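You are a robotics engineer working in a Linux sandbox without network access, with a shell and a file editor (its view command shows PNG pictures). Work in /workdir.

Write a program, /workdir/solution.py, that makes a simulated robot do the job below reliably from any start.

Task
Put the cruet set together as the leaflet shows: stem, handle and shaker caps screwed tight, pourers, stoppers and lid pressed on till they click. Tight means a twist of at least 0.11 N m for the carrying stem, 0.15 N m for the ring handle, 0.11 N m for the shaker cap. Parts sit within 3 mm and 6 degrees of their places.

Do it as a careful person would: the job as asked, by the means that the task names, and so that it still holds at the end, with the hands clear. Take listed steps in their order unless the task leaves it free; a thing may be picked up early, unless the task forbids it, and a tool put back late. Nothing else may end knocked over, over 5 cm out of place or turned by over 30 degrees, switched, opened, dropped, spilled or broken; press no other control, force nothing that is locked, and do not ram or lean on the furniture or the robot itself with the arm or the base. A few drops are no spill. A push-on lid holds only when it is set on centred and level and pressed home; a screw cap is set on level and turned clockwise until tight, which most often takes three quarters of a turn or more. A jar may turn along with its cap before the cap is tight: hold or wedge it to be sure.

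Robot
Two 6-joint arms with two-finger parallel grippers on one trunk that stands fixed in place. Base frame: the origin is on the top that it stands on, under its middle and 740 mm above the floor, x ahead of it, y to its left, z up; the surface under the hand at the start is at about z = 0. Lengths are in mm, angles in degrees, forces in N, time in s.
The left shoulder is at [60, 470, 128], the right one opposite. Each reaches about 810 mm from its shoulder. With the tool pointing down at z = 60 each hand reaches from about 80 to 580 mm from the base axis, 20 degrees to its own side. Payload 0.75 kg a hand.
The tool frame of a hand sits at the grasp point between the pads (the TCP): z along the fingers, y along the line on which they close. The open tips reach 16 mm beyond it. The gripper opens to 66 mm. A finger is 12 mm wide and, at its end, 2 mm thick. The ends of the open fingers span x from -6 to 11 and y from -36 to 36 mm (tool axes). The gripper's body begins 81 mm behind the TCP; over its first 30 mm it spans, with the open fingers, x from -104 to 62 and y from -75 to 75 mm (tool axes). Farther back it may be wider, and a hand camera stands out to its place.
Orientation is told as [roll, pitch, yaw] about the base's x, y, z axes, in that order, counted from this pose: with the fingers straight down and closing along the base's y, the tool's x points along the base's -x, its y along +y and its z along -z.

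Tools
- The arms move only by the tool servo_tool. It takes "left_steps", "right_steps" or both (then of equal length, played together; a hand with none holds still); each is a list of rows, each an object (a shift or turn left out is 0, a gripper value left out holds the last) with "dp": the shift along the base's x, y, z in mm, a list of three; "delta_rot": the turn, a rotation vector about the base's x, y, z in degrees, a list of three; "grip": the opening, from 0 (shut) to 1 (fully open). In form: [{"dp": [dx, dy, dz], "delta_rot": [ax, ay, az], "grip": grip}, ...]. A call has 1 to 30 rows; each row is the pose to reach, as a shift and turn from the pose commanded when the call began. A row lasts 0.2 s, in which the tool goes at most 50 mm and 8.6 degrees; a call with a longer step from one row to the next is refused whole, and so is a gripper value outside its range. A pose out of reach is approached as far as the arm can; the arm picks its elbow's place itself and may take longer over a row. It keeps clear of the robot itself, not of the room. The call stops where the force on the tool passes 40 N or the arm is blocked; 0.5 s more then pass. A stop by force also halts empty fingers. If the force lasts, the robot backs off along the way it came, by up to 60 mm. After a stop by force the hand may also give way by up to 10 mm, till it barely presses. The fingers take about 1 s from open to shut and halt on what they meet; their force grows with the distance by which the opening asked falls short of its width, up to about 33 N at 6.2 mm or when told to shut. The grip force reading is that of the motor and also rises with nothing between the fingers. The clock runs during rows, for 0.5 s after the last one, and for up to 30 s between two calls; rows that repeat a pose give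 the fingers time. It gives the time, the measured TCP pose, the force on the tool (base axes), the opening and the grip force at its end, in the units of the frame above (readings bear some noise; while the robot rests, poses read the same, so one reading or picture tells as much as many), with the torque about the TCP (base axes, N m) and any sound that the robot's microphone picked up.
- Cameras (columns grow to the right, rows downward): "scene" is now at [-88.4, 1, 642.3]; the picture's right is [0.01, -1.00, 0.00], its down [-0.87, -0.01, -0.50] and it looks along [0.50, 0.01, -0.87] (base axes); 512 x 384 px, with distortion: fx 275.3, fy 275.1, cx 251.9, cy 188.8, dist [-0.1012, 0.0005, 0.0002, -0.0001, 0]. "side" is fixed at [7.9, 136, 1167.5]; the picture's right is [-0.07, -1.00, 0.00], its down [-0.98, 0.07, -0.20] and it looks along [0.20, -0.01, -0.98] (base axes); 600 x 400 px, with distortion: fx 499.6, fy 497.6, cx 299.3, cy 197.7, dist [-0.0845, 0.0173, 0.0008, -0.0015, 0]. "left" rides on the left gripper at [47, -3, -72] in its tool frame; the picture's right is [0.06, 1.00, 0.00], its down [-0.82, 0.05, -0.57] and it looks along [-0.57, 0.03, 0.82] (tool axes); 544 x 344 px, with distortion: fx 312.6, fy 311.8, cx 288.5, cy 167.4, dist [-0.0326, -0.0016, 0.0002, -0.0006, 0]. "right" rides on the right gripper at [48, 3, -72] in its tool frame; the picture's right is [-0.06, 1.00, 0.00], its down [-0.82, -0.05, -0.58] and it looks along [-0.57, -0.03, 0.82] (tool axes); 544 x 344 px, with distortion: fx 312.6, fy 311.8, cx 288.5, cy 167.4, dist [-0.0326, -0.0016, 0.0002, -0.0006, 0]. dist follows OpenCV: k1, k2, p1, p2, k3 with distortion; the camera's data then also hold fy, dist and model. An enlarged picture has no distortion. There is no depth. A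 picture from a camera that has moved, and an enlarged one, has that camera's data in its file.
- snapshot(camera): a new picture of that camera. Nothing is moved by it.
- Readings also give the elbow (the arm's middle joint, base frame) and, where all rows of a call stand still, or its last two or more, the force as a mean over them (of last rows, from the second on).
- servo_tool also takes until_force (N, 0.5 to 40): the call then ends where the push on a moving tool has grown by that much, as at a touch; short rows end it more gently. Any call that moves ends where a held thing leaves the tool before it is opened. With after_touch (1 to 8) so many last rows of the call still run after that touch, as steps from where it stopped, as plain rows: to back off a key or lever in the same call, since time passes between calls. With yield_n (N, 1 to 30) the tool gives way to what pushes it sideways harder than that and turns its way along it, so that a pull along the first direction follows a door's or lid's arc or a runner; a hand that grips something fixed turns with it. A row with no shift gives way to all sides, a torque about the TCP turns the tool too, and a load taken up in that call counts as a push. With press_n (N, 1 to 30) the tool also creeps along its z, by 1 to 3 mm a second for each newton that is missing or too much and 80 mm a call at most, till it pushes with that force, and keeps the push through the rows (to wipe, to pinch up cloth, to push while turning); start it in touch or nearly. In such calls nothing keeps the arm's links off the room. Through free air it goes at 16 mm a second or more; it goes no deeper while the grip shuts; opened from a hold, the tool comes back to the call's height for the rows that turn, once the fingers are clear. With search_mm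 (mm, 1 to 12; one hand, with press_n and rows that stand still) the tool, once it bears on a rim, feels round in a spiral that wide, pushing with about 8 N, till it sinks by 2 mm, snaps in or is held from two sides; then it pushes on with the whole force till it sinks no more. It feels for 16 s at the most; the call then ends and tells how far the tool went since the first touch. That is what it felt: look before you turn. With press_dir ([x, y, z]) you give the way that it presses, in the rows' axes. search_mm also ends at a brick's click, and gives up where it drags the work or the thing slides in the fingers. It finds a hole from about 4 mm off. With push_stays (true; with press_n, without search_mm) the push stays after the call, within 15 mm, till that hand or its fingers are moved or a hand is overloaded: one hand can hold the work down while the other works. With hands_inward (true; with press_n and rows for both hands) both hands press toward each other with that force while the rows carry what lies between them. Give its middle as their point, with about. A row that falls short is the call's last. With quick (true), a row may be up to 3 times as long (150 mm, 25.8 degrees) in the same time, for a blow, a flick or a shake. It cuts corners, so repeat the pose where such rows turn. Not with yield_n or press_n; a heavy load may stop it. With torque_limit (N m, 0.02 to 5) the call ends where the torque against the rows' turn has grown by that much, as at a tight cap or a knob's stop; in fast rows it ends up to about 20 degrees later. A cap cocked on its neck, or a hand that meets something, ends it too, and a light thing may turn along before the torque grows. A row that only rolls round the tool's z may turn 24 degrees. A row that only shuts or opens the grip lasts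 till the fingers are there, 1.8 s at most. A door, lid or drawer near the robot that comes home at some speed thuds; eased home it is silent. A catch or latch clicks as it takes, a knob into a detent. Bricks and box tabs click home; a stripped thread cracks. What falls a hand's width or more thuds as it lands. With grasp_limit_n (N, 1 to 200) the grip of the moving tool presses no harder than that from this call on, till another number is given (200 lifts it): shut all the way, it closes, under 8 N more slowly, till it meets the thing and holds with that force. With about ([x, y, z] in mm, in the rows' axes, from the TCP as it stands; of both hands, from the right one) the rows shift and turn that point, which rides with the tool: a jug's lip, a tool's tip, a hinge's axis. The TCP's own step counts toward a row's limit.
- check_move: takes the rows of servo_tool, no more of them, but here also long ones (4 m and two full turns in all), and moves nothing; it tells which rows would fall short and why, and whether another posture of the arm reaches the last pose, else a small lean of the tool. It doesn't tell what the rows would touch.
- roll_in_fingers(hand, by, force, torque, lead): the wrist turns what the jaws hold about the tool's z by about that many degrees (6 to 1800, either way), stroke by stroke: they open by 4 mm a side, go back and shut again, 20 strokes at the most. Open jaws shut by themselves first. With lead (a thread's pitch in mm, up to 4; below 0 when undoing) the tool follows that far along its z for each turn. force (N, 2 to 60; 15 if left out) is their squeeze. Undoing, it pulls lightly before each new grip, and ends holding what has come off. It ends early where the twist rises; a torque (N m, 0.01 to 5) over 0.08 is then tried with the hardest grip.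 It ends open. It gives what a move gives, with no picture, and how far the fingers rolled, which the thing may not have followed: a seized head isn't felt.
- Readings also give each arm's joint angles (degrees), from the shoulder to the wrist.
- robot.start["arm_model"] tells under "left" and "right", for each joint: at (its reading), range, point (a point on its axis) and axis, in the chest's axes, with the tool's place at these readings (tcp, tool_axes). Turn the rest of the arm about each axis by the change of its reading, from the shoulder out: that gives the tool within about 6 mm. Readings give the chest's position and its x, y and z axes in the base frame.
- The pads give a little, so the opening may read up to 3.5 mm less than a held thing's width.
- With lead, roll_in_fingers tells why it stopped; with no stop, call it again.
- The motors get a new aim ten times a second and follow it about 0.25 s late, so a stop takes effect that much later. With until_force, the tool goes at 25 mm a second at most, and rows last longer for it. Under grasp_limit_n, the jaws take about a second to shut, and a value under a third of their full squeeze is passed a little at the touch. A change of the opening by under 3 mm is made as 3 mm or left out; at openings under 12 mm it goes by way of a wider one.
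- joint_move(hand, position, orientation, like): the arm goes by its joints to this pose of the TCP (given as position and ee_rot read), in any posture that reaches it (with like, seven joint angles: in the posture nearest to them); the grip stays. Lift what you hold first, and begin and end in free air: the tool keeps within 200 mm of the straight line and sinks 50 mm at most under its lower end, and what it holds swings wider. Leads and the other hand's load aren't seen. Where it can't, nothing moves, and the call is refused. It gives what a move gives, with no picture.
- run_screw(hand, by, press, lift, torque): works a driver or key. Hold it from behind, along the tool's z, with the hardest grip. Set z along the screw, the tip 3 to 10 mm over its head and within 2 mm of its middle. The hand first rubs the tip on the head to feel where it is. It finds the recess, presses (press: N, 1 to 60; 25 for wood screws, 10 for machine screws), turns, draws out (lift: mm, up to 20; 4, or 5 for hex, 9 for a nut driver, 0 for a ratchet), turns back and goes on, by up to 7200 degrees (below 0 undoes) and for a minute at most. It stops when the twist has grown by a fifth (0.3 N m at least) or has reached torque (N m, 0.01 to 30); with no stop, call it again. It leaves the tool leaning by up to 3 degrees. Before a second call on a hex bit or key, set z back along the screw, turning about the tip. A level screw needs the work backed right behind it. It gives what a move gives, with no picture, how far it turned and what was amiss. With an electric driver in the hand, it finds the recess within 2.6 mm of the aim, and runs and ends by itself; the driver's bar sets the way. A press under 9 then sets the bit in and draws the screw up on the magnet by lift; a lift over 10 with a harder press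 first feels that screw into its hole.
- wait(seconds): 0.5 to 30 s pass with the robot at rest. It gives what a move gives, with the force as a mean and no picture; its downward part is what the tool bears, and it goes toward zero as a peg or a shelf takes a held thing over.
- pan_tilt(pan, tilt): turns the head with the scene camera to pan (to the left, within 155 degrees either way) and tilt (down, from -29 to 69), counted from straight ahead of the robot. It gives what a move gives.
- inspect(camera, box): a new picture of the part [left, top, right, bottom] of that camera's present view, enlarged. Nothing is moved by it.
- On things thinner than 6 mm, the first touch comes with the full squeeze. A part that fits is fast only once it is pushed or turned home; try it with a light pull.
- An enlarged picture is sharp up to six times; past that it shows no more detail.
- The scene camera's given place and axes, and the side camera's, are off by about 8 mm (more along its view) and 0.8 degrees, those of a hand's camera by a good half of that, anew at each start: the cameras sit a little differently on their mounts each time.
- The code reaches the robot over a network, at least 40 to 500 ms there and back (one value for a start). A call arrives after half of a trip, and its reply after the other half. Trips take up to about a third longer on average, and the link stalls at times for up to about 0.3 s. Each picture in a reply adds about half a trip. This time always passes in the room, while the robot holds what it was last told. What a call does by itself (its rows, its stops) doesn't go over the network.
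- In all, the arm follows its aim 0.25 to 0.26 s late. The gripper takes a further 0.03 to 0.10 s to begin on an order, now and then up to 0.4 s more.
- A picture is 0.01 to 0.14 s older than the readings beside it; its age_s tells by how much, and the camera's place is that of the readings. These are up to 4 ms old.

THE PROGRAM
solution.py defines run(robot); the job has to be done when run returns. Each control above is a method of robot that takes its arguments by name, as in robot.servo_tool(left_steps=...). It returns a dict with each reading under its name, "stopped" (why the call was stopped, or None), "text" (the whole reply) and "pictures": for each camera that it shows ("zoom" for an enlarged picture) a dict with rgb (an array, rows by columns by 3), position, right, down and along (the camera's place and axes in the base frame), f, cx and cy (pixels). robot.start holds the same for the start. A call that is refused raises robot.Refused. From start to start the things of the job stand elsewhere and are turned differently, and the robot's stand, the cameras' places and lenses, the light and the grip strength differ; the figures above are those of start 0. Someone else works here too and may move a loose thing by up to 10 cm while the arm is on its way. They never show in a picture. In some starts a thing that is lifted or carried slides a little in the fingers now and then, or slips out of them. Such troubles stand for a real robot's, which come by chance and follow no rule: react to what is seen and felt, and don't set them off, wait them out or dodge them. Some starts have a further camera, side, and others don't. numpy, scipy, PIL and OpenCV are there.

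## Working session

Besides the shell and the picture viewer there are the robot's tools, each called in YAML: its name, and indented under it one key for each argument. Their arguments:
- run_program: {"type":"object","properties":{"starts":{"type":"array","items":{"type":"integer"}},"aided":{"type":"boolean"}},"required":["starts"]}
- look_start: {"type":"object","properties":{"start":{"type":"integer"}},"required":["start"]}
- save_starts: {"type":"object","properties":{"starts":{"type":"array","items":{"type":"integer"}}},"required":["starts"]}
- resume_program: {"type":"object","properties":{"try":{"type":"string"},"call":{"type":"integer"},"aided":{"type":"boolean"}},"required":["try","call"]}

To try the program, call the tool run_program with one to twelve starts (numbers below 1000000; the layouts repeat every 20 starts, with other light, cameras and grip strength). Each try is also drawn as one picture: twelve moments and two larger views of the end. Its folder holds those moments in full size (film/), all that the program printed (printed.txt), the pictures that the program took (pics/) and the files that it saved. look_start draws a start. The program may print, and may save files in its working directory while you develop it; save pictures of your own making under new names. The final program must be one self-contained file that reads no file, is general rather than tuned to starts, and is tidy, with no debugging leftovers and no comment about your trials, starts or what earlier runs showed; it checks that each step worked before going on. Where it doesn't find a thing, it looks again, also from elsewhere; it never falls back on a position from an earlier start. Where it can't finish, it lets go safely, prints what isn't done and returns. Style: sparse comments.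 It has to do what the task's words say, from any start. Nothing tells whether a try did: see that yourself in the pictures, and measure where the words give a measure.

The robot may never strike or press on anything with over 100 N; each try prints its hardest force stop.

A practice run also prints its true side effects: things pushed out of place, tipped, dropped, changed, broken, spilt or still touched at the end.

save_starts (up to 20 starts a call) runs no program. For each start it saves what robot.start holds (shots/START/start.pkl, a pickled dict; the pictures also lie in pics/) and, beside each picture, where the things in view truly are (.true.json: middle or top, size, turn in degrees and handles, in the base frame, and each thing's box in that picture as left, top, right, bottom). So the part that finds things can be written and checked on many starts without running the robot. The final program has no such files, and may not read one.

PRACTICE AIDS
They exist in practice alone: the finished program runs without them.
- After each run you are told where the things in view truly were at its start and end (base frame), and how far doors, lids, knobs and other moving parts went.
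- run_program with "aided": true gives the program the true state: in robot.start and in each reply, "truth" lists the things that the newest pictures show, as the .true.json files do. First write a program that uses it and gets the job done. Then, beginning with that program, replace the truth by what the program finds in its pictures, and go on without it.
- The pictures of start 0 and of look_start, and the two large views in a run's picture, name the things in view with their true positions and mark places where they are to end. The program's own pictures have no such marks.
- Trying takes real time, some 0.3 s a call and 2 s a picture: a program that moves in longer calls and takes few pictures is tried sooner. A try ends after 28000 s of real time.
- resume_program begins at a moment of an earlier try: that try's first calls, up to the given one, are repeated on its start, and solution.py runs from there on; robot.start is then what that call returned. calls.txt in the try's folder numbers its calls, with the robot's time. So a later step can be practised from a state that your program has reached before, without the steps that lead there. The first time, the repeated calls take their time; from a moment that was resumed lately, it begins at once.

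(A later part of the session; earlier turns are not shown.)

```bash
cd /workdir && python3 build.py && wc solution.py && cat src/job.py
```

```text
1907 lines
 1906 12651 96031 solution.py


# ---------------------------------------------------------------- keeping track of the table

STEPS = [  # part, kind, tint, base; its height on the base when home, and when it first meets the mouth
    ('stem', STEM, 'steel', 'block', BLOCK_TOP, 46.0),
    ('oil cruet', OIL, 'green', 'block', POCKET_FLOOR, BLOCK_TOP),
    ('vinegar cruet', VINEGAR, 'red', 'block', POCKET_FLOOR, BLOCK_TOP),
    ('oil pourer', OIL_POURER, 'green', 'oil cruet', 93.0, 105.0),
    ('vinegar pourer', VINEGAR_POURER, 'red', 'vinegar cruet', 80.0, 92.0),
    ('oil stopper', OIL_STOPPER, 'green', 'oil pourer', 23.1, 37.3),
    ('vinegar stopper', VINEGAR_STOPPER, 'red', 'vinegar pourer', 23.1, 37.3),
    ('salt shaker', SHAKER, 'white', 'block', POCKET_FLOOR, BLOCK_TOP),
    ('pepper shaker', SHAKER, 'black', 'block', POCKET_FLOOR, BLOCK_TOP),
    ('salt cap', CAP, 'grey', 'salt shaker', 52.5, 62.0),
    ('pepper cap', CAP, 'grey', 'pepper shaker', 52.5, 62.0),
    ('pot', POT, 'blue', 'block', POCKET_FLOOR, BLOCK_TOP),
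    ('lid', LID, 'wood', 'pot', 62.0, 70.0),
    ('ring', RING, 'steel', 'stem', 120.0, 130.0)]
THREADS = {STEM: (1440, 0.11), CAP: (540, 0.11), RING: (1440, 0.15)}  # length in degrees, twist when tight
PUSH_FITS = (*POURERS, *STOPPERS, LID)
HOVER = 24


class Seat:
    """Where a part belongs on its base, and how deep it goes in or on from the first touch."""

    def __init__(self, base, place, depth):
        self.base, self.place, self.depth = base, place, depth

    @property
    def pose(self):
        return self.base.pose @ self.place


class Bench:
    """The things on the table as last seen, and the cameras and arms that look at them."""

    def __init__(self, robot):
        self.robot = robot
        self.arms = [Arm(robot, hand) for hand in SIDE]
        self.head_error = np.eye(4)
        self.block = Thing('block', BLOCK, 'wood')
        self.trays = [Thing('tray', TRAY, 'white') for _ in SIDE]
        self.cups = [Thing('cup', CUP, 'pale') for _ in SIDE]
        self.parts = {}
        for name, kind, tint, base, height, mouth in STEPS:
            part = self.parts[name] = Thing(name, kind, tint)
            part.seat = Seat(self.parts.get(base, self.block), frame([*SEATS.get(name, (0, 0)), height]), mouth - height)

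    def things(self):
        return [t for t in (self.block, *self.trays, *self.parts.values(), *self.cups) if t.pose is not None]

    def move_block(self, T):
        self.block.pose = T
        for part in self.parts.values():
            if part.base:
                part.pose = part.base.pose @ part.place

    def far_edge(self):
        return max([apply(t.pose, sheet(*(BLOCK_HALF if t is self.block else TRAY_HALF), 0))[:, 0].max()
                    for t in self.things() if t.kind in (BLOCK, TRAY)], default=480.0)

    def room(self, *skip):
        """The table and what stands on it; a lost part may be anywhere, and the leaflet leans behind the trays."""
        skip, far = [*skip, *(arm.load for arm in self.arms)], self.far_edge()
        floor = max([part.kind.height + TRAY_FLOOR for part in self.parts.values() if part.pose is None], default=-3)
        behind = [(far + 500 + gap, 0, 0, 500, 2000, 0, top) for gap, top in ((15, 45), (40, 90), (65, 135), (90, 320))]
        prisms = [p for t in self.things() if t not in skip for p in t.prisms()]
        return Room(FIXTURES + prisms + behind + [(0, 0, 0, 2000, 2000, 0, floor)])

    def travel(self, arm, T):
        arm.anchor()
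        arm.follow(route(self.room(), arm, T))

    def park(self, *arms):
        for arm in arms:
            state = state_of(arm.pose)
            lean = np.clip(state[5], -25, 25) if arm.load else 0
            T = frame_of([250, 540 * SIDE[arm.hand], 240, 20 * SIDE[arm.hand], 0, lean])
            if np.linalg.norm(state[:3] - T[:3, 3]) > 35:
                self.travel(arm, T)

    def make_way(self, arm):
        self.park(*(other for other in self.arms if other is not arm))

    def overview(self):
        self.park(*self.arms)
        view = panorama(self.robot)
        view.camera = self.head_error @ view.camera
        return view

    def survey(self, view):
        """Checks in the head camera's view that everything is where it was, and seeks what is not."""
        finder = Finder(view)
        for thing in (self.block, *self.trays):
            fit, poses = Fit(None, 0.0, 0), stances(thing.kind, False)
            if thing.pose is not None:
                fit = finder.judge(thing, thing.pose, 8, self.things())
                poses = [T for T in poses if thing is not self.block or T[:3, 0] @ thing.pose[:3, 0] > 0]
            if fit.share < 0.7:
                fit = max(fit, finder.locate(thing, poses, (50, -480), (520, 480)), key=lambda f: f.share)
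            log('   survey', thing.name, round(fit.share, 2))
            if fit.share > 0.3:
                thing.pose = view.on_table(fit.pose)
                finder.accept(thing)
            elif thing is self.block:
                raise Setback('the block is not to be seen')
        self.move_block(self.block.pose)
        missing, held = [], [arm.load for arm in self.arms]
        for part in sorted(self.parts.values(), key=lambda p: (list(TINTS).index(p.tint), -p.kind.height)):
            if part not in held:
                fit = Fit(None, 0.0, 0) if part.pose is None else finder.judge(part, part.pose, 3, self.things())
                SHARES.append(f'{part.name[:3]}{part.name.split()[-1][:2]}={fit.share:.2f}')  # dev
                if fit.share < SEEN:
                    missing.append(part)
                    continue
                if not part.base:
                    part.pose = shifted(rested(part.kind, fit.pose), (part.pose - fit.pose)[2, 3] * Z)
                finder.accept(part)
        log('   survey', *SHARES); SHARES.clear()
        self.seek(finder, missing, (0, -560), (self.far_edge() + 30, 560))
        for cup, tray in zip(self.cups, self.trays):
            if tray.pose is not None:
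                fit = finder.locate(cup, stances(CUP, False), tray.pose[:2, 3] - 90, tray.pose[:2, 3] + 90)
                cup.pose = rested(CUP, fit.pose) if fit.share > 0.55 else None
                log('   survey cup', round(fit.share, 2), fit.pose is not None and apply(inv(tray.pose), fit.pose[:3, 3]))

    def seek(self, finder, missing, low, high):
        """Searches for parts between two corners: first for sure matches, then for doubtful and toppled ones."""
        for least in (SURE, SEEN + 0.05):
            for part in sorted(missing, key=lambda part: part.done):
                if part not in finder.known and (least == SURE or not part.done):
                    fits = [finder.locate(part, stances(part.kind, part.kind in TIPPY or least < SURE), low, high)]
                    fits += [finder.judge(part, shifted(part.seat.pose @ T, k * part.seat.depth * Z), 3)
                             for T in stances(part.kind, False) for k in (0, 0.4, 0.8) if part.held_before]
                    fit = max(fits, key=lambda f: f.share)
                    log('   seek', part.name, round(fit.share, 2), fit.pose is not None and (fit.pose[:3, 3], fit.pose[:3, 2]), TRUE(part, fit.pose))
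                    if fit.share > least:
                        part.pose, part.base, part.done = rested(part.kind, fit.pose), None, False
                        finder.accept(part)

    def look_around(self, part):
        """Searches the table with the hands' cameras for a part that the head does not see."""
        for x, y in itertools.product((280, 140, 400), (260, -260, 80, -80, 420, -420)):
            arm, target = self.arms[y < 0], np.array([x, y, 0.0])
            T = lookout(self.room(), arm, target, 0, 20, 300)
            if T is not None and arm.load is None:
                self.make_way(arm)
                self.travel(arm, T)
                arm.open_to(66)
                finder = Finder(arm.view(padded(target[None], 130)))
                for thing in self.things():
                    finder.accept(thing)
                self.seek(finder, [part], target[:2] - 130, target[:2] + 130)
                if part.pose is not None:
                    return
        part.not_at.clear()
        raise Setback(f'the {part.name} is not to be found')

    def calibrate(self):
        """Finds each arm's joint offsets, and the block's place, from views of the block in varied postures."""
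        seen, guess, x = [], self.block.pose, np.zeros(15)

        def block_at(x):
            return step_pose(guess, np.r_[x[12:14], 0, 0, 0, x[14]])

        def misfit(x):
            out = [x[:12] / np.tile([1, 0.7, 0.7, 2.5, 2, 3], 2), x[12:] / [8, 8, 1.5]]
            for k, q, camera, pose, weight in seen:
                truly = fk(self.arms[k].hand, q + x[6 * k:6 * k + 6]) @ self.arms[k].mount
                out.append(weight @ pose_gap(camera @ inv(truly) @ block_at(x), pose))
            return np.concatenate(out)

        for k, arm in enumerate(self.arms):
            arm.find_mount()
            arm.open_to(66)
            for posture in ((0, 0, 290), (-70, -20, 260), (-140, 15, 270), (0, -35, 240), (70, 10, 260), (140, 25, 290)):
                T = lookout(self.room(), arm, apply(self.block.pose, BLOCK_TOP * Z), *posture)
                if T is None:
                    continue
                self.travel(arm, T)
                view = arm.view(padded(apply(self.block.pose, BLOCK.points), 25))
                fit = refine([view], BLOCK.shapes, self.block.pose, belief(20, 3), search=35)
                fit = refine([view], BLOCK.shapes, self.block.pose, belief(20, 3), start=fit.pose)
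                if fit.share > SURE and fit.count > 80:
                    spread = np.linalg.inv(fit.information + 1e-6 * np.eye(6)) + np.diag([0.25] * 3 + [0.02] * 3)
                    seen.append((k, ik(arm.hand, arm.read), view.camera, fit.pose,
                                 np.linalg.inv(np.linalg.cholesky(spread))))
                    x = optimize.least_squares(misfit, x, loss='soft_l1', f_scale=1.5).x
                    self.arms[0].offsets, self.arms[1].offsets = x[:6], x[6:12]
                    self.block.pose = block_at(x)
            self.park(arm)
            if sum(entry[0] == k for entry in seen) < 3:
                raise Setback(f'the {arm.hand} camera has too few views of the block')
        log('CALIBRATED', len(seen), x, np.abs(misfit(x)).max(), TRUE(self.block))

    def prepare(self):
        """Finds the things, and brings the arms and the head camera into agreement about them."""
        self.robot.pan_tilt(pan=0, tilt=60)
        view = self.overview()
        self.survey(view)
        before = refine([view], BLOCK.shapes, self.block.pose, belief(12, [1, 1, 8])).pose
        self.calibrate()
        view = self.overview()
        after = refine([view], BLOCK.shapes, before, belief(12, [1, 1, 8]))
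        if after.share < 0.5 or np.linalg.norm(view.project(after.pose[:3, 3]) - view.project(before[:3, 3])) > 2:
            raise Setback('the block was moved while the arms were being calibrated')
        change = self.block.pose @ inv(after.pose)
        self.head_error, view.camera = change @ self.head_error, change @ view.camera
        for thing in (*self.trays, *self.parts.values()):
            thing.pose = None
        self.survey(view)
        first, second = self.parts['salt cap'], self.parts['pepper cap']
        if first.pose is not None and second.pose is not None:
            salt, pepper = (self.parts[name].pose for name in ('salt shaker', 'pepper shaker'))
            if salt is not None and pepper is not None and (first.pose - second.pose)[:3, 3] @ (salt - pepper)[:3, 3] < 0:
                first.pose, second.pose = second.pose, first.pose

    def examine(self, arm, thing, search=10.0, about=None, others=()):
        """Fits a thing that is not in the hand to a new picture, from its pose and from any others given."""
        kind, guesses = thing.kind, []
        if kind is RING and not stance(thing.pose):
            others = [thing.pose @ standing([0, 0, 0], yaw) for yaw in (-32, -16, 16, 32)]
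        for T in (thing.pose, *others):
            pivot = (apply(T, kind.height / 2 * Z) if about is None else about) - T[:3, 3]
            tilt = 0.5 if abs(T[2, 2]) > 0.97 else 4
            guesses.append((T, belief([6, 6, 1.5 if thing.base else 2.5], [tilt, tilt, 8 + 2 * tilt], pivot=pivot)))
        view = arm.view(padded(apply(thing.pose, kind.points), search + 3))
        return best_fit(view, kind, guesses, screens(thing, thing.pose, self.things()), search)

    def examine_load(self, arm, knocked=False):
        """Fits the held thing to a new picture; it may have slid between the pads, or swung when it was knocked."""
        part = arm.load
        view = arm.view(padded(apply(part.pose, part.kind.points), 8))
        tool, best = arm.pose, SEEN
        T = tool @ arm.in_hand
        pad = apply(tool, PAD) - T[:3, 3]
        slid, both = (belief([3, 0.4, 3], [swing / 5, swing, 1.5], tool[:3, :3], pad) for swing in (0.4, 4))
        swung = both + belief([0.3, 0.3, 99], 99, pivot=pad)
        for prior, search, handicap in ((swung if knocked else slid, 0, 0), (slid, 7, 0.03), (both, 7, 0.05)):
            fit = best_fit(view, part.kind, [(T, prior)], (), search)
            if fit.share - handicap > best:
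                best, arm.in_hand, part.pose = fit.share - handicap, inv(tool) @ fit.pose, fit.pose

    def sight(self, arm, thing, point, search=7.0):
        """Where a point of the set truly is, as a frame; the whole set is then taken to be shifted alike."""
        fit = self.examine(arm, thing, search, about=apply(thing.pose, point))
        found = standing(apply(fit.pose, point), bearing(fit.pose[:, 0]))
        if fit.share < SEEN or (thing is self.block and abs(found[2, 3] - point[2]) > 5):
            raise Setback(f'the {thing.name} is not where it was seen')
        T = shifted(self.block.pose, (found[:3, 3] - apply(thing.pose, point)) * [1, 1, 0])
        self.move_block(spun(T, bearing((inv(T) @ found)[:, 0]), found[:3, 3]) if thing is self.block else T)
        return found


# ---------------------------------------------------------------- the job

def likeliest(stops, spread):
    """How far from where it is seen a mouth most likely is, given where and how low its rim has been met."""
    offsets = np.mgrid[-5:5.1:0.25, -5:5.1:0.25, :1].reshape(3, -1).T
    apart = np.linalg.norm((offsets[:, None] - stops)[..., :2], axis=2)
    heights = stops[:, 2] - 0.4 * np.minimum(apart, 3)
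    heights -= heights.sum(1, keepdims=True) / max(len(stops), 1)
    odds = (1 - 0.9 * np.exp(-apart ** 2 / 1.6)) / (1 + 2 * heights ** 2)
    return offsets[np.argmax(odds.prod(1) / (1 + (offsets ** 2).sum(1) / spread) ** 2.5)]


def is_tight(twists, idle, needed, stopped):
    """Whether the twist has risen well past what is needed; where the pads slip, a smaller margin has to do."""
< truncated lines 273-447 >
...or, here = (put @ arm.in_hand)[2, 3], shifted(put, (depth + 4) * Z)
        arm.settle(here, arm.in_hand[:3, 3], (4,) if part.pose[2, 3] < floor + depth + 18 else (9, 4))
        log('   above', (part.pose - put @ arm.in_hand)[:3, 3])
        for height in (depth - 2.5, depth - 5, depth - 7.5, -2):
            arm.glide(here, shifted(put, height * Z), stride=3)
            here, left = shifted(put, height * Z), part.pose[2, 3] - floor
            if left > depth - 2.7 and left - height > (3.2 if part.kind.height > 60 else 4.7):
                break
        log('   peck', round(height - depth, 1), (part.pose - put @ arm.in_hand)[:3, 3], 'mouth', round(depth, 1))
        if left < (depth - 2.7 if part.kind in THREADS else 5):
            return None
        tool = arm.pose
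        arm.glide(here, shifted(put, (depth + clear) * Z))
        self.examine_load(arm, knocked=True)
        return (tool @ arm.in_hand)[:3, 3]

    def insert(self, arm):
        """Carries the held part over its seat and feels it into the mouth, allowing for the hand's drift."""
        part, seat = arm.load, arm.load.seat
        self.examine_load(arm)
        cost, put = self.best_put(self.room(), arm, part, arm.in_hand, seat.pose)
        if cost == np.inf:
            self.put_down(arm)
            raise Setback(f'the {part.name} cannot be brought to its place as it is held')
        self.approach(arm, put, (seat.depth + HOVER) * Z)
        self.examine_load(arm)
        arm.heard.clear()
        stops, drift = np.zeros((0, 3)), np.zeros(3)
        for k in range(24):
            if k % 3 == 0:
                hover = shifted(put, (seat.depth + HOVER) * Z)
                aside = vantage(self.room(), arm, seat, hover, self.things())
                if np.any(aside != hover):
                    arm.glide(hover, aside, stride=10)
                goal = self.sight(arm, seat.base, seat.place[:3, 3])
                if np.any(aside != hover):
                    arm.glide(aside, hover, stride=10)
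            put = seating(arm.in_hand, goal, put, 90 if part.kind is SHAKER else 1)
            if strain(arm.hand, put) == np.inf or body_clearance(self.room(), arm.hand, put) < 2:
                raise Setback(f'the {part.name} has shifted too far in the fingers')
            nudge = likeliest(stops - goal[:3, 3], 2 + 2 * self.setbacks) - drift
            log('   aim', nudge, drift, goal[:3, 3])
            stop = self.peck(arm, shifted(put, nudge), HOVER if k % 3 == 2 else 12)
            if stop is None:
                break
            stops = np.vstack([stops, stop])
            drift += (np.clip(stop - goal[:3, 3] - nudge, -3, 3) * [1, 1, 0] - drift) / (k + 2)
        else:
            raise Setback(f'the {part.name} does not go into its place')
        log('   seated', part.name, 'pecks', k + 1, nudge[:2], part.pose[:3, 3] - goal[:3, 3], part.pose[:3, 2])
        yaw = bearing((inv(seat.pose) @ part.pose)[:, 0]) if part.kind.period else 0
        proud = np.clip(part.pose[2, 3] - goal[2, 3], 0, seat.depth - 3) if part.kind not in VESSELS else 0
        part.base, part.place = seat.base, seat.place @ standing(proud * Z, yaw)
        self.let_go(arm, part, part.kind.width + 2 * PLAY)
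        part.snapped = bool(arm.heard & {'snap', 'click'})
        self.move_block(self.block.pose)
        fit = self.examine(arm, part, search=5)
        off = fit.pose[:3, 3] - goal[:3, 3]
        log('   placed', part.name, round(fit.share, 2), off, TRUE(part, fit.pose), TRUE(seat.base))
        if fit.share > SEEN and (np.hypot(off[0], off[1]) > 5 or off[2] > max(seat.depth / 2, 8)):
            part.pose, part.base = rested(part.kind, fit.pose), None
            raise Setback(f'the {part.name} does not sit in its place')
        if fit.share < SEEN:
            raise Setback(f'the {part.name} is not where it was put')

    def swing(self, room, arm, part, hold, lean):
        """The widest range of headings, from high to low, through which a hand can turn on a part."""
        upright = standing(part.pose[:3, 3])
        best, run = [], []
        for heading in bearing(upright[:3, 3] - shoulder(arm.hand)) + np.arange(150, -151, -10):
            T = upright @ grasp(hold, heading, lean)
            free = (strain(arm.hand, shifted(T, 12 * Z)) < 6 and body_clearance(room, arm.hand, T) > 9
                    and room.clearance(apply(T, finger_points(self.gape(part)))) > 2.5)
            run = run + [heading] if free else []
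            best = max(best, run, key=len)
        return (best[0], best[-1]) if best else (0, 0)

    def gape(self, part):
        return 62 if part.kind is RING else part.kind.width + 2 * PLAY

    def plan_turning(self, part):
        """The arm, its lean, its range of headings for each hold, and the tool frame by which it comes and goes.

        The ring is held by its foot; where that leaves less than a half turn, across its hoop in between.
        """
        room, kind, best = self.room(part), part.kind, (np.inf,)
        for lean, arm in itertools.product((0, -8, 8, -15, 15, -22, 22, -29), self.arms):
            cost = (lean / 5) ** 2 + np.linalg.norm(part.middle - shoulder(arm.hand)) / 200
            if cost > best[0] or not fits_in_hand(kind, lean):
                continue
            ranges = {kind: self.swing(room, arm, part, kind, lean)}
            (high, low), least = ranges[kind], 40
            width = high - low
            if kind is RING and width < 200:
                top, bottom = ranges[HOOP] = self.swing(room, arm, part, HOOP, lean)
                width, least = min(high - bottom, top - low, top - bottom + 20) - 20, 80
            if width < least:
                continue
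            doors = [standing(part.pose[:3, 3]) @ grasp(kind, heading, lean + more)
                     for heading in np.arange(low, high + 1, 20) for more in (0, -10, -20) if fits_in_hand(kind, lean + more)]
            entry, door = cheapest([(awkwardness(room, arm.hand, T, self.gape(part), way_out(kind, part.pose, T))
                                     + ((state_of(T)[5] - lean) / 12) ** 2, T) for T in doors])
            best = cheapest([best, (cost + 400 / width + entry / 3 + self.whim(door), arm, lean, ranges, door)])
        if best[0] == np.inf:
            raise Setback(f'neither hand has room to turn the {part.name}')
        log('SCREW', part.name, round(best[0], 1), best[1].hand, best[2], np.round(list(best[3].values())).tolist(), state_of(best[4]))
        return best[1:]

    def screw(self, part):
        """Turns a part in strokes, and in small steps toward the thread's end, till its twist has risen enough."""
        kind, (thread, tight) = part.kind, THREADS[part.kind]
        arm, lean, ranges, door = self.plan_turning(part)

        def tool(height, heading, lean):
            R = turn(heading * Z) @ turn(lean * Y) @ DOWN
            return frame(part.pose[:3, 3] + height * Z - R @ PAD, R)

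        def advance(degrees):
            part.place = part.place @ standing([0, 0, 0], -degrees * (kind is RING))
            part.place[2, 3] = part.seat.place[2, 3] + 4 * max(0, 1 - part.turned / thread)
            self.move_block(self.block.pose)

        def look():
            found = self.sight(arm, part, kind.grip_height * Z)
            advance(-bearing((inv(part.pose) @ found)[:, 0]))
            log('   look', found[:3, 3] - kind.grip_height * Z, round(bearing(found[:, 0])), TRUE(part), TRUE(self.block))

        def shift_to(goal):
            arm.open_to(self.gape(part))
            arm.anchor()
            if arm.play([tool(*(here + (goal - here) * k)) for k in np.linspace(0, 1, 2 + int(max(abs(goal - here)) / 8))]):
                raise Setback(f'the {arm.hand} hand was stopped')
            return goal

        def stroke_from(hold):
            high, low = ranges[hold]
            start = high - (high - bearing(part.pose[:, 0]) - 90 * (hold is HOOP)) % 180 if kind is RING else high
            return low - start, hold, start

        middle, (heading, _, tilt) = np.mean(ranges[kind]), state_of(door)[3:]
        here = entry = np.array([kind.grip_height, middle + wrap(heading - middle), tilt])
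        self.approach(arm, door, way_out(kind, part.pose, door))
        arm.open_to(min(self.gape(part) + 20, 66))
        look()
        self.descend(arm, part, tool(*here), self.gape(part))
        arm.heard.clear()
        wary, limit = False, max(thread, part.turned) + 400
        while part.turned < limit and not part.done and 'crack' not in arm.heard:
            room_left, hold, start = cheapest(map(stroke_from, ranges))
            if room_left > -10:
                break
            here = shift_to(np.array([hold.grip_height, start, lean]))
            with contextlib.suppress(Setback):
                look()
            if np.linalg.norm(apply(arm.pose, PAD) - apply(tool(*here), PAD)) > 1.2:
                arm.settle(tool(*here), PAD, within=1.0)
            self.grip(arm, part, hold.width)
            while here[1] > ranges[hold][1] + 4 and part.turned < limit and not part.done:
                free = 0 if wary else thread - 70 - part.turned
                step = min(here[1] - ranges[hold][1], max(min(free, 100), 6))
                headings = np.linspace(here[1], here[1] - step, 2 + int(step / 7.5))[1:]
                stop = arm.command([arm.aim_for(tool(here[0], h, lean), force=2) for h in headings], torque_limit=0.3)
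                gone = step - wrap(state_of(arm.pose)[3] - headings[-1]) if stop else step
                here, part.turned = here - [0, gone, 0], part.turned + gone
                advance(gone)
                if not stop:
                    (part.idle if step > 20 else part.twists).append(arm.twist)
                part.done = is_tight(part.twists, part.idle, tight, stop)
                log('   stroke', round(gone), round(part.turned), 'twist', round(arm.twist, 2), apply(arm.pose, PAD) - apply(tool(*here), PAD), stop or '')
                if stop:
                    wary = True
                    break
        here = shift_to(entry)
        self.let_go(arm, part, self.gape(part))
        with contextlib.suppress(Setback):
            look()
        log('TIGHT', round(part.turned), round(100 * np.median(part.idle + [0.13])), round(100 * max(part.twists, default=0)))
        if not part.done:
            raise Setback(f'the {part.name} does not get tight')

    def press(self, part):
        """Presses a part home with the fingertips, harder and harder till it snaps in."""
        kind = part.kind
        top, opening = (23.1, 13) if kind in POURERS else (kind.height, 0)
        room, rise, best = self.room(part), (kind.height - top + 24) * Z, (np.inf,)
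        for lean, arm in itertools.product((0, -5, 5, -10, 10, -15, 15, -20, 20, -25, 25), self.arms):
            for spin in range(0, 360, 15) if (lean / 6) ** 2 < best[0] else ():
                R = turn(spin * Z) @ turn(lean * Y) @ DOWN
                T = frame(apply(part.pose, top * Z) - R @ NAIL, R)
                cost = awkwardness(room, arm.hand, T, opening, rise) + (lean / 6) ** 2 + self.whim(T)
                best = cheapest([best, (cost, arm, T)])
        if best[0] == np.inf:
            raise Setback(f'neither hand can press on the {part.name}')
        _, arm, T = best
        log('PRESS', part.name, round(best[0], 1), arm.hand, state_of(T)[3:])
        self.approach(arm, T, rise)
        arm.open_to(kind.width + 20)
        T = shifted(T, self.sight(arm, part, top * Z)[:3, 3] - apply(T, NAIL))
        arm.open_to(opening)
        above = shifted(T, rise - 19 * Z)
        arm.settle(above, NAIL, [7], within=1.0)
        arm.heard.clear()
        arm.glide(above, T)
        for force in range(5, 60, 5):
            stop = arm.command([arm.aim_for(T, force - less) for less in (3, 1.5, 0)])
            log('   press', force, pose_gap(arm.pose, T), arm.reply[arm.hand + '_contact_force'], stop or '', arm.heard or '')
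            if stop or arm.heard:
                break
        if not stop:
            arm.command([arm.aim_for(T, force * share) for share in (0.6, 0.3, 0)])
        arm.glide(T, shifted(T, rise), stride=8)
        if not arm.heard & {'snap', 'click'}:
            raise Setback(f'the {part.name} has not clicked')
        part.snapped, part.place[2, 3] = True, part.seat.place[2, 3]

    def mount(self, part):
        self.survey(self.overview())
        for lost in self.parts.values():
            if lost.pose is None:
                self.look_around(lost)
        if not part.base:
            self.insert(next((arm for arm in self.arms if arm.load), None) or self.fetch(part))
        if part.kind in THREADS:
            self.screw(part)
        if part.kind in PUSH_FITS and not part.snapped:
            self.press(part)
        part.done = True

    def withdraw(self, keep):
        """Takes the hands up and out of the way; what they hold is put back unless it is to be kept."""
        for arm in self.arms:
            if arm.load:
                arm.shut()
            elif arm.width < 56 and arm.reply[arm.hand + '_grip_force'] > 5:
                arm.open_to(arm.width + 2 * PLAY + 1)
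            arm.anchor()
            here = arm.pose
            ways = [rise * Z for rise in (70, 45, 20) if strain(arm.hand, shifted(here, rise * Z)) < np.inf]
            if ways and self.room().clearance(apply(here, finger_points(arm.width)) - 20 * Z) < 25:
                arm.glide(here, shifted(here, ways[0]), stride=10)
            if arm.load and not keep:
                self.put_down(arm)
        self.park(*self.arms)

    def persist(self, step, *arguments):
        """Tries a step several times; tells whether it worked."""
        self.failed.clear()
        for self.setbacks in range(7):
            try:
                if self.setbacks:
                    self.withdraw(keep=self.setbacks % 3 > 0)
                step(*arguments)
                return True
            except (Setback, self.robot.Refused) as setback:
                print(f'Setback: {setback}')
                self.failed.append(self.latest)
                log('SETBACK', setback)
        return False

    def assemble(self):
        """Mounts the parts in their order, till a last look finds them all in place."""
        for _ in range(2 * len(self.parts)):
            if all(part.done for part in self.parts.values()):
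                self.persist(lambda: self.survey(self.overview()))
            part = next((part for part in self.parts.values() if not part.done), None)
            if part: checkpoint(self, part.name.replace(' ', '_'))  # dev
            if part is None or not self.persist(self.mount, part):
                return


def run(robot):
    job = Job(robot)
    if job.persist(job.prepare):
        job.assemble()
    job.persist(job.withdraw, False)
    undone = [name for name, part in job.parts.items() if not part.done]
    print('Not done: ' + ', '.join(undone) if undone else 'The cruet set is put together.')
```

```bash
cd /workdir && for s in 260 263 266; do echo == $s; grep -n "DROP" runs/028_start$s/trace.txt | cut -c1-200 | head -5; done; cat tmp/f.sh
```

```text
== 260
1:DROPS {'vinegar pourer', 'stem', 'pot', 'pepper shaker'}
112:DROP stem 4 [362.6 109.9  71. ]
698:DROP vinegar pourer 4 [ 283.6 -299.8  119.9]
1128:DROP pepper shaker 1 [ 214.4 -370.3   44. ]
1547:DROP pot 3 [241.  106.8  65.9]
== 263
1:DROPS {'salt shaker', 'oil pourer', 'stem', 'pot'}
120:DROP stem 4 [276.3 172.3  71.8]
== 266
1:DROPS {'vinegar stopper', 'oil pourer', 'pepper cap', 'stem'}
110:DROP stem 2 [375.8 139.   51.1]
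f () 
{ 
    awk "/CHECKPOINT $2 /,/$3/" runs/$1/trace.txt | grep -v "^#\|settle\|TEXT stops\|survey\|above\|vantage" | awk '/^   fit/{k=$3 $5; if(k==pk){hold=hold" | "$7" "$11$12$13$14$15$16$17; next} else {if(hold)print hold; hold=$0; pk=k; next}} {if(hold)print hold; hold=""; pk=""; print}' | cut -c1-${4:-215}
}
```

```bash
cd /workdir && sed -n 268,450p src/job.py
```

```text
def is_tight(twists, idle, needed, stopped):
    """Whether the twist has risen well past what is needed; where the pads slip, a smaller margin has to do."""
    if len(twists) < 2:
        return False
    rise = np.array(twists) - np.median(idle + [0.13, 0.13])
    steady = (rise[1:] + rise[:-1]) / 2
    wanted = 0 if stopped else 0.26 - 0.008 * np.sum(steady > 0.06)
    return steady.max() > max(wanted, needed + 0.04) or rise[-1] > 0.35


class Job(Bench):

    def __init__(self, robot):
        super().__init__(robot)
        self.chance, self.setbacks, self.failed = np.random.default_rng(1), 0, []
        self.origin, self.latest = None, np.eye(4)

    def whim(self, T):
        """A cost at random, and for tool frames like those that have failed, so that another way is tried."""
        alike = sum(np.all(np.abs(T - U) < [0.4, 0.4, 0.4, 25]) for U in self.failed)
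        return self.chance.uniform(0, 3 * self.setbacks) + 5 * alike

    def approach(self, arm, T, way):
        """Brings a hand to the start of its way to a tool frame."""
        self.latest = T
        self.make_way(arm)
        self.travel(arm, shifted(T, way))

    def best_take(self, room, arm, kind, pose, lean, roll):
        options = []
        for spin, cost in grip_spins(kind, pose):
            grip = grasp(kind, spin, lean, roll)
            T, opening = pose @ grip, pinch(kind, inv(grip))[1] + 2 * PLAY
            options.append((cost + awkwardness(room, arm.hand, T, opening, way_out(kind, pose, T)) + self.whim(T), T))
        return cheapest(options)

    def best_put(self, room, arm, part, in_hand, goal):
        """The best tool frame for bringing a held part to a goal; the ring is to lie along the block."""
        kind, options, opening = part.kind, [], pinch(part.kind, in_hand)[1] + 2 * PLAY
        seated = np.allclose(goal, part.seat.pose)
        on_stem, rise = kind is RING and seated, part.seat.depth + HOVER if seated else 30
        for spin in [0] if stance(goal) else range(0, 360, 15 if on_stem else kind.period or 15):
            pose = goal @ standing([0, 0, 0], spin - 4 * on_stem)
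            T = pose @ inv(in_hand)
            cost = awkwardness(room, arm.hand, T, opening, way_out(kind, pose, T), rise * Z)
            options.append((cost + self.whim(T) + 20 * (on_stem and spin % 180 > 0), T))
        return cheapest(options)

    def plan_carrying(self, room, part, start, goal, most=np.inf):
        """The cost, arm and tool frame of the best way to take a part from one pose to another."""
        best = (most, None, None)
        for (cost, lean, roll), arm in itertools.product(grip_leans(part.kind, start, goal), self.arms):
            if cost < best[0] and max(np.linalg.norm(T[:3, 3] - shoulder(arm.hand)) for T in (start, goal)) < 780:
                first, take = self.best_take(room, arm, part.kind, start, lean, roll)
                if cost + first < best[0]:
                    second = self.best_put(room, arm, part, inv(take) @ start, goal)[0]
                    best = cheapest([best, (cost + first + second, arm, take)])
        return best

    def stopovers(self, room, part, start):
        """Poses in which a part could be set down in free space, as it is or more upright."""
        spots = np.array([(x, y, 0.0) for x in range(100, 480, 20) for y in range(-400, 401, 20)])
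        spots = spots[np.hypot(spots[:, 0] - 60, np.abs(spots[:, 1]) - 470) > 240]
        spots[:, 2] = ground(spots, self.things())
        pegs = [(*apply(t.pose, peg)[:2], 0, 0, 0, 5, 20) for t in self.trays if t.pose is not None for peg in PEGS]
        around = Room([p for p in room.prisms if p[6] > TRAY_FLOOR] + pegs)
        spots = spots[around.gaps(spots * [1, 1, 0]) > 29]
        poses = [T for T in stances(part.kind, True) if stance(T) == 1 and stance(start)]
        poses = poses[::1 + len(poses) // 10] + stances(part.kind, False)[::2] * (stance(start) < 2)
        for target in ((60, 0, 0), start[:3, 3], (400, 0, 0), (200, 130, 0), (200, -130, 0), (300, 400, 0), (300, -400, 0)):
            for spot in sorted(spots, key=lambda spot: np.linalg.norm(spot - target))[:1]:
                yield from (shifted(T, spot) for T in poses if around.clearance(apply(T, part.kind.points) + spot) > 6)

    def choose(self, part, toll):
        """The arm and tool frame that take a part, and where it is first set down if that saves more than the toll."""
        room, seat = self.room(part), part.seat.pose
        best = (*self.plan_carrying(room, part, part.pose, seat), None)
        direct = best[0]  # dev
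        for stop in self.stopovers(room, part, part.pose) if best[0] > toll + 4 else ():
            second, arm, _ = self.plan_carrying(room, part, stop, seat, min(best[0] - toll, 35))
            if arm or stance(stop) < stance(part.pose):
                second = second if arm else 60
                first, arm, take = self.plan_carrying(room, part, part.pose, stop, best[0] - toll - second)
                best = (first + second + toll, arm, take, stop) if arm else best
        if best[1] is None:
            raise Setback(f'neither arm can bring the {part.name} to its place')
        log('CHOOSE', part.name, best[1].hand, round(best[0], 1), round(direct, 1), round(angle(-best[2][:3, 2], part.pose[:3, 2])), state_of(best[2]), 'ends' * int(abs(best[2][:3, 1] @ part.pose[:3, 2]) > .7), best[3] is not None and (best[3][:3, 3], best[3][:3, 2]))
        return best[1:]

    def descend(self, arm, part, take, opening):
        """Brings the open fingers from above a part to either side of it."""
        out = way_out(part.kind, part.pose, take)
        arm.open_to(opening)
        miss = arm.settle(take, PAD, (np.linalg.norm(out) - 12, 5), unit(out), within=1.3)
        if np.linalg.norm(miss) > 4:
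            raise Setback(f'the fingers do not get down to the {part.name}')

    def grip(self, arm, part, width):
        arm.shut()
        if abs(arm.width - width + 1.5) > 3.5:
            raise Setback(f'the {part.name} is not between the fingers')

    def let_go(self, arm, part, opening):
        """Opens the fingers and draws them clear."""
        here, arm.load = arm.pose, None
        arm.open_to(opening)
        arm.glide(here, shifted(here, way_out(part.kind, part.pose, here)), stride=10)

    def inspect(self, arm, part):
        """Finds a loose part anew from close by; tells whether it was about where it was taken to be."""
        kind, before = part.kind, part.pose
        arm.open_to(min(kind.width + 30, 66))
        spot = np.r_[part.middle[:2], ground(part.middle[None], self.things())]
        unsure = kind in TIPPY or stance(before) or part.held_before
        fit = self.examine(arm, part, others=[shifted(T, spot) for T in stances(kind, True)] if unsure else ())
        if fit.share < SEEN:
            part.not_at += [spot] * (fit.share < GONE or self.setbacks > 1)
            part.pose = None
            raise Setback(f'the {part.name} is not where it was seen')
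        part.pose = rested(kind, fit.pose)
        if part.pose[2, 2] > 0.97 and not kind.period:
            part.pose = standing(part.pose[:3, 3], bearing(before[:, 0]))
        log('   found', pose_gap(part.pose, before), TRUE(part))
        return np.abs(pose_gap(part.pose, before) / [12, 12, 12, 15, 15, 15]).max() < 1

    def pick_up(self, arm, part, take):
        height, width = pinch(part.kind, inv(take) @ part.pose)
        self.descend(arm, part, take, width + 2 * PLAY)
        self.grip(arm, part, width)
        in_hand = inv(arm.pose) @ part.pose
        in_hand[1, 3] -= apply(in_hand, height * Z)[1]
        self.origin, part.turned, part.twists, part.snapped, part.held_before = part.pose, 0.0, [], False, True
        arm.load, arm.in_hand = part, in_hand
        part.not_at.clear()
        self.examine_load(arm)
        arm.glide(take, shifted(take, 30 * Z), stride=5)

    def put_down(self, arm, goal=None):
        """Sets the held part down at a goal, or else at the handiest free spot."""
        part, room = arm.load, self.room()
        self.examine_load(arm)
        cost, put = (np.inf, None) if goal is None else self.best_put(room, arm, part, arm.in_hand, goal)
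        if cost == np.inf:
            cost, put, goal = cheapest([(*self.best_put(room, arm, part, arm.in_hand, T), T)
                                        for T in self.stopovers(room, part, self.origin)] + [(np.inf, None, None)])
        if cost == np.inf:
            put, goal = self.origin @ inv(arm.in_hand), self.origin
        self.approach(arm, put, 30 * Z)
        self.examine_load(arm)
        put = seating(arm.in_hand, goal, put)
        if arm.settle(shifted(put, 4 * Z), arm.in_hand[:3, 3], [12], within=1.5)[2] > 3:
            raise Setback(f'the {part.name} does not get down to the table')
        arm.glide(shifted(put, 4 * Z), shifted(put, -1.5 * Z), stride=2)
        self.let_go(arm, part, pinch(part.kind, arm.in_hand)[1] + 2 * PLAY)
        part.pose = rested(part.kind, put @ arm.in_hand)

    def fetch(self, part):
        """Picks a part up so that it can be brought to its seat; returns the arm that holds it."""
        toll = 9
        for _ in range(7):
            (arm, take, stopover), planned = self.choose(part, toll), part.pose
            self.approach(arm, take, way_out(part.kind, planned, take))
            if self.inspect(arm, part):
                self.pick_up(arm, part, part.pose @ inv(planned) @ take)
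                if stopover is None:
                    return arm
                self.put_down(arm, stopover)
                toll += 8
        raise Setback(f'no hold is found on the {part.name}')

    def peck(self, arm, put, clear):
        """Lowers the held part from over the mouth to its seat; if it meets the rim, lifts it and tells where.

        A tall part is pressed only lightly, or it would swing between the pads.
        """
        part, depth = arm.load, arm.load.seat.depth
        floor, here = (put @ arm.in_hand)[2, 3], shifted(put, (depth + 4) * Z)
        arm.settle(here, arm.in_hand[:3, 3], (4,) if part.pose[2, 3] < floor + depth + 18 else (9, 4))
        log('   above', (part.pose - put @ arm.in_hand)[:3, 3])
        for height in (depth - 2.5, depth - 5, depth - 7.5, -2):
            arm.glide(here, shifted(put, height * Z), stride=3)
            here, left = shifted(put, height * Z), part.pose[2, 3] - floor
```

```bash
cd /workdir && . tmp/f.sh; for s in 260 263 266; do echo == $s; f 028_start$s stem "SETBACK" 200 | tail -22; done
```

```text
== 260
CHECKPOINT stem call 50 t 102.4
SURVEY call 56 t 102.4 cpu 2.3 unknown [] off [('stem', '<stem 377,145 z4-134 y-87 t0 err [ 4.7 -2.8  0. ]>'), ('oil cruet', '<oil cruet 357,249 z4-109 y-87 t0 err [ 6.1 -1.8 -0.5]>'), ('oil pourer', 
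CHOOSE stem left 0.8 0.8 5 [382.1 142.2  68.5  -0.    0.   -5. ]  False
   fit 13 STEM call 59 share 0.64 n 254 moved [-2.2  1.3  0.2  0.1  0.  -0. ] at [379.6 143.5   4.2]
   found [-2.2  1.3  0.2  0.   0.   0. ] <stem 377,145 z4-134 y-87 t0 err [ 2.6 -1.6  0.2]>
   fit 14 STEM call 65 share 0.65 n 54 moved [ 0.1  0.2  0.3  0.   0.  -0.2] at [379.9 143.3   4.6] | 0.65 [0.10.20.30.0.-0.2] | 0.67 [0.10.20.20.20.2-0.
   fit 17 STEM call 67 share 0.85 n 51 moved [ 0.2  0.  -0.3  0.  -0.  -0. ] at [379.1 144.3  31. ] | 0.85 [0.20.-0.30.-0.-0. | 0.85 [0.30.1-0.30.1-0.7-0.
DROP stem 4 [362.6 109.9  71. ]
   fit 20 STEM call 72 share 0.50 n 73 moved [-2.7  8.5 -2.9  0.1  0.  -0. ] at [258.5 -14.5  65.5] | 0.50 [-2.78.5-2.90.10.-0.] | 0.52 [-3.210.9-7.22.70.5-0.1]at
   fit 23 BLOCK call 73 share 0.90 n 196 moved [ 0.5 -0.5  0.1 -0.1 -0.2  0.1] at [261.2 -63.2   0.1]
   aim [0. 0. 0.] [0. 0. 0.] [258.5 -27.2  35. ]
   peck -13.0 [-1.2 -0.2 -3.2] mouth 11.0
   seated stem pecks 1 [0. 0.] [-1.2 -0.2 -3.2] [ 0. -0.  1.]
   fit 24 STEM call 84 share 0.08 n 294 moved [-1.6 -2.7  0.1 -0.   0.  -0. ] at [256.8 -29.9  35.1]
   placed stem 0.08 [-1.6 -2.7  0.1] <stem 252,33 z-4-74 y-165 t67 err [  4.9 -62.9  65.1]> <block 259,-60 z0-46 y5 t0 err [ 2.  -3.1  0. ]>
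SETBACK the stem is not where it was put
== 263
CHECKPOINT stem call 50 t 103.5
SURVEY call 56 t 103.5 cpu 2.2 unknown [] off [('block', '<block 169,15 z0-46 y-89 t0 err [ 7.2 -0.1  0. ]>'), ('stem', '<stem 270,190 z4-134 y-90 t0 err [ 8.6 -1.1  0.1]>'), ('oil cruet', '<oil cruet
CHOOSE stem left 0.0 0.0 0 [ 277.3  188.1   68.5 -150.     0.     0. ]  False
   fit 13 STEM call 60 share 0.66 n 277 moved [-0.8  0.9 -0.4 -0.2 -0.1 -0. ] at [277.7 189.7   3.7]
   found [-0.9  1.1 -0.4  0.   0.   0. ] <stem 270,190 z4-134 y-90 t0 err [ 7.7 -0.  -0.3]>
   fit 14 STEM call 67 share 0.69 n 51 moved [-0.9 -0.3  0.3  0.  -0.   0. ] at [277.4 189.3   4.3] | 0.69 [-0.9-0.30.30.-0.0.] | 0.70 [-0.9-0.30.20.20.0.]
   fit 17 STEM call 69 share 0.90 n 50 moved [-0.2 -0.1 -0.2  0.   0.  -0. ] at [277.8 189.3  32.2] | 0.89 [-0.2-0.1-0.20.0.-0.] | 0.90 [-0.2-0.1-0.30.0.20.]
DROP stem 4 [276.3 172.3  71.8]
   fit 20 STEM call 74 share 0.09 n 47 moved [ 2.4 -0.6  0.6 -0.  -0.   0. ] at [220.9  17.4  71.3] | 0.12 [-5.71.4-2.90.0.-0.] | 0.12 [0.3-0.5-0.-0.30.-0.
   fit 23 BLOCK call 75 share 0.91 n 172 moved [-0.2  2.2 -0.3  0.1  0.1 -0.1] at [176.   17.1  -0.3]
   aim [0. 0. 0.] [0. 0. 0.] [212.   17.1  34.6]
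   peck -13.0 [-0.2  0.   0. ] mouth 11.0
   seated stem pecks 1 [0. 0.] [-0.2  0.   0. ] [-0.  0.  1.]
   fit 24 STEM call 85 share 0.21 n 245 moved [-0.1  3.6  0.1 -0.2  0.   0. ] at [212.   20.7  35.1]
   placed stem 0.21 [-0.1  3.6  0.4] <stem 262,19 z-4-76 y94 t67 err [-50.    1.9  64.1]> <block 169,15 z0-46 y-89 t0 err [7. 2. 0.]>
SETBACK the stem is not where it was put
== 266
CHECKPOINT stem call 50 t 93.9
SURVEY call 56 t 93.9 cpu 2.6 unknown [] off [('block', '<block 273,-42 z0-46 y-91 t0 err [-5.9 -3.1  0. ]>'), ('stem', '<stem 379,142 z4-134 y-86 t0 err [-4.9 -3.8  0. ]>'), ('vinegar cruet', '<vineg
CHOOSE stem left 2.1 2.1 15 [372.4 138.2  68.4   0.1   0.  -15. ]  False
   fit 13 STEM call 59 share 0.78 n 206 moved [ 1.3 -1.6 -0.3 -0.1 -0.1  0. ] at [375.4 136.6   3.8]
   found [ 1.2 -1.6 -0.3  0.   0.   0. ] <stem 379,142 z4-134 y-86 t0 err [-3.7 -5.3 -0.2]>
   fit 14 STEM call 65 share 0.80 n 56 moved [ 0.4  0.1  0.3  0.1  0.  -0.2] at [375.7 136.8   4.2] | 0.80 [0.40.10.30.10.-0.2] | 0.80 [0.40.10.30.10.1-0.1]
   fit 17 STEM call 67 share 0.91 n 56 moved [ 0.4 -0.1 -0.2 -0.  -0.   0.2] at [375.6 138.3  30. ] | 0.91 [0.4-0.1-0.2-0.-0.0.2] | 0.91 [0.4-0.1-0.3-0.1-0.10.
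DROP stem 2 [375.8 139.   51.1]
   fit 20 STEM call 72 share 0.31 n 53 moved [ 1.2 -1.6  1.7  0.  -0.1 -0.3] at [304.8 -46.5  73.3] | 0.31 [1.2-1.61.70.-0.1-0.3] | 0.33 [2.2-2.10.5-1.1-1.4-0.4]
   fit 23 BLOCK call 73 share 0.91 n 175 moved [-1.  -1.7  0.1 -0.1 -0.2  0.1] at [266.2 -46.8   0.1]
   aim [0. 0. 0.] [0. 0. 0.] [302.1 -47.5  35.2]
   peck -2.5 [ 4.1 -1.  22. ] mouth 11.0
   fit 24 STEM call 79 share 0.29 n 56 moved [-0.8 -0.8  0.3 -0.8  0.8  0.5] at [302.4 -44.4  55.5] | 0.26 [-0.-0.8-0.5-0.10.10.4]at | 0.22 [-0.-0.10.7-0.2-0.10.]
   aim [-1.5  0.5  0. ] [ 1.5 -0.5  0. ] [302.1 -47.5  35.2]
   peck -5.0 [-0.1  0.2  9.4] mouth 11.0
   fit 27 STEM call 88 share 0.24 n 56 moved [ 0.7  0.8  0.2  0.8 -0.7 -0.5] at [300.9 -44.9  56.1] | 0.18 [-0.2-0.30.3-0.10.10.5]at | 0.22 [0.70.8-0.10.6-0.6-0.4]
   aim [-1.   0.3  0. ] [ 1.  -0.3  0. ] [302.1 -47.5  35.2]
   peck -13.0 [ 0.6 -1.5  0.5] mouth 11.0
   seated stem pecks 3 [-1.   0.3] [-0.4 -1.2  0.5] [-0.  0.  1.]
   fit 30 STEM call 99 share 0.11 n 222 moved [ 2.6 -2.4 -0.  -0.   0.  -0. ] at [304.6 -49.9  35.5]
   placed stem 0.11 [ 2.6 -2.4  0.4] <stem 269,-72 z27-59 y-148 t90 err [35.7 22.1 57.5]> <block 272,-43 z0-46 y-91 t0 err [-5.9 -3.7  0. ]>
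SETBACK the stem is not where it was put
```

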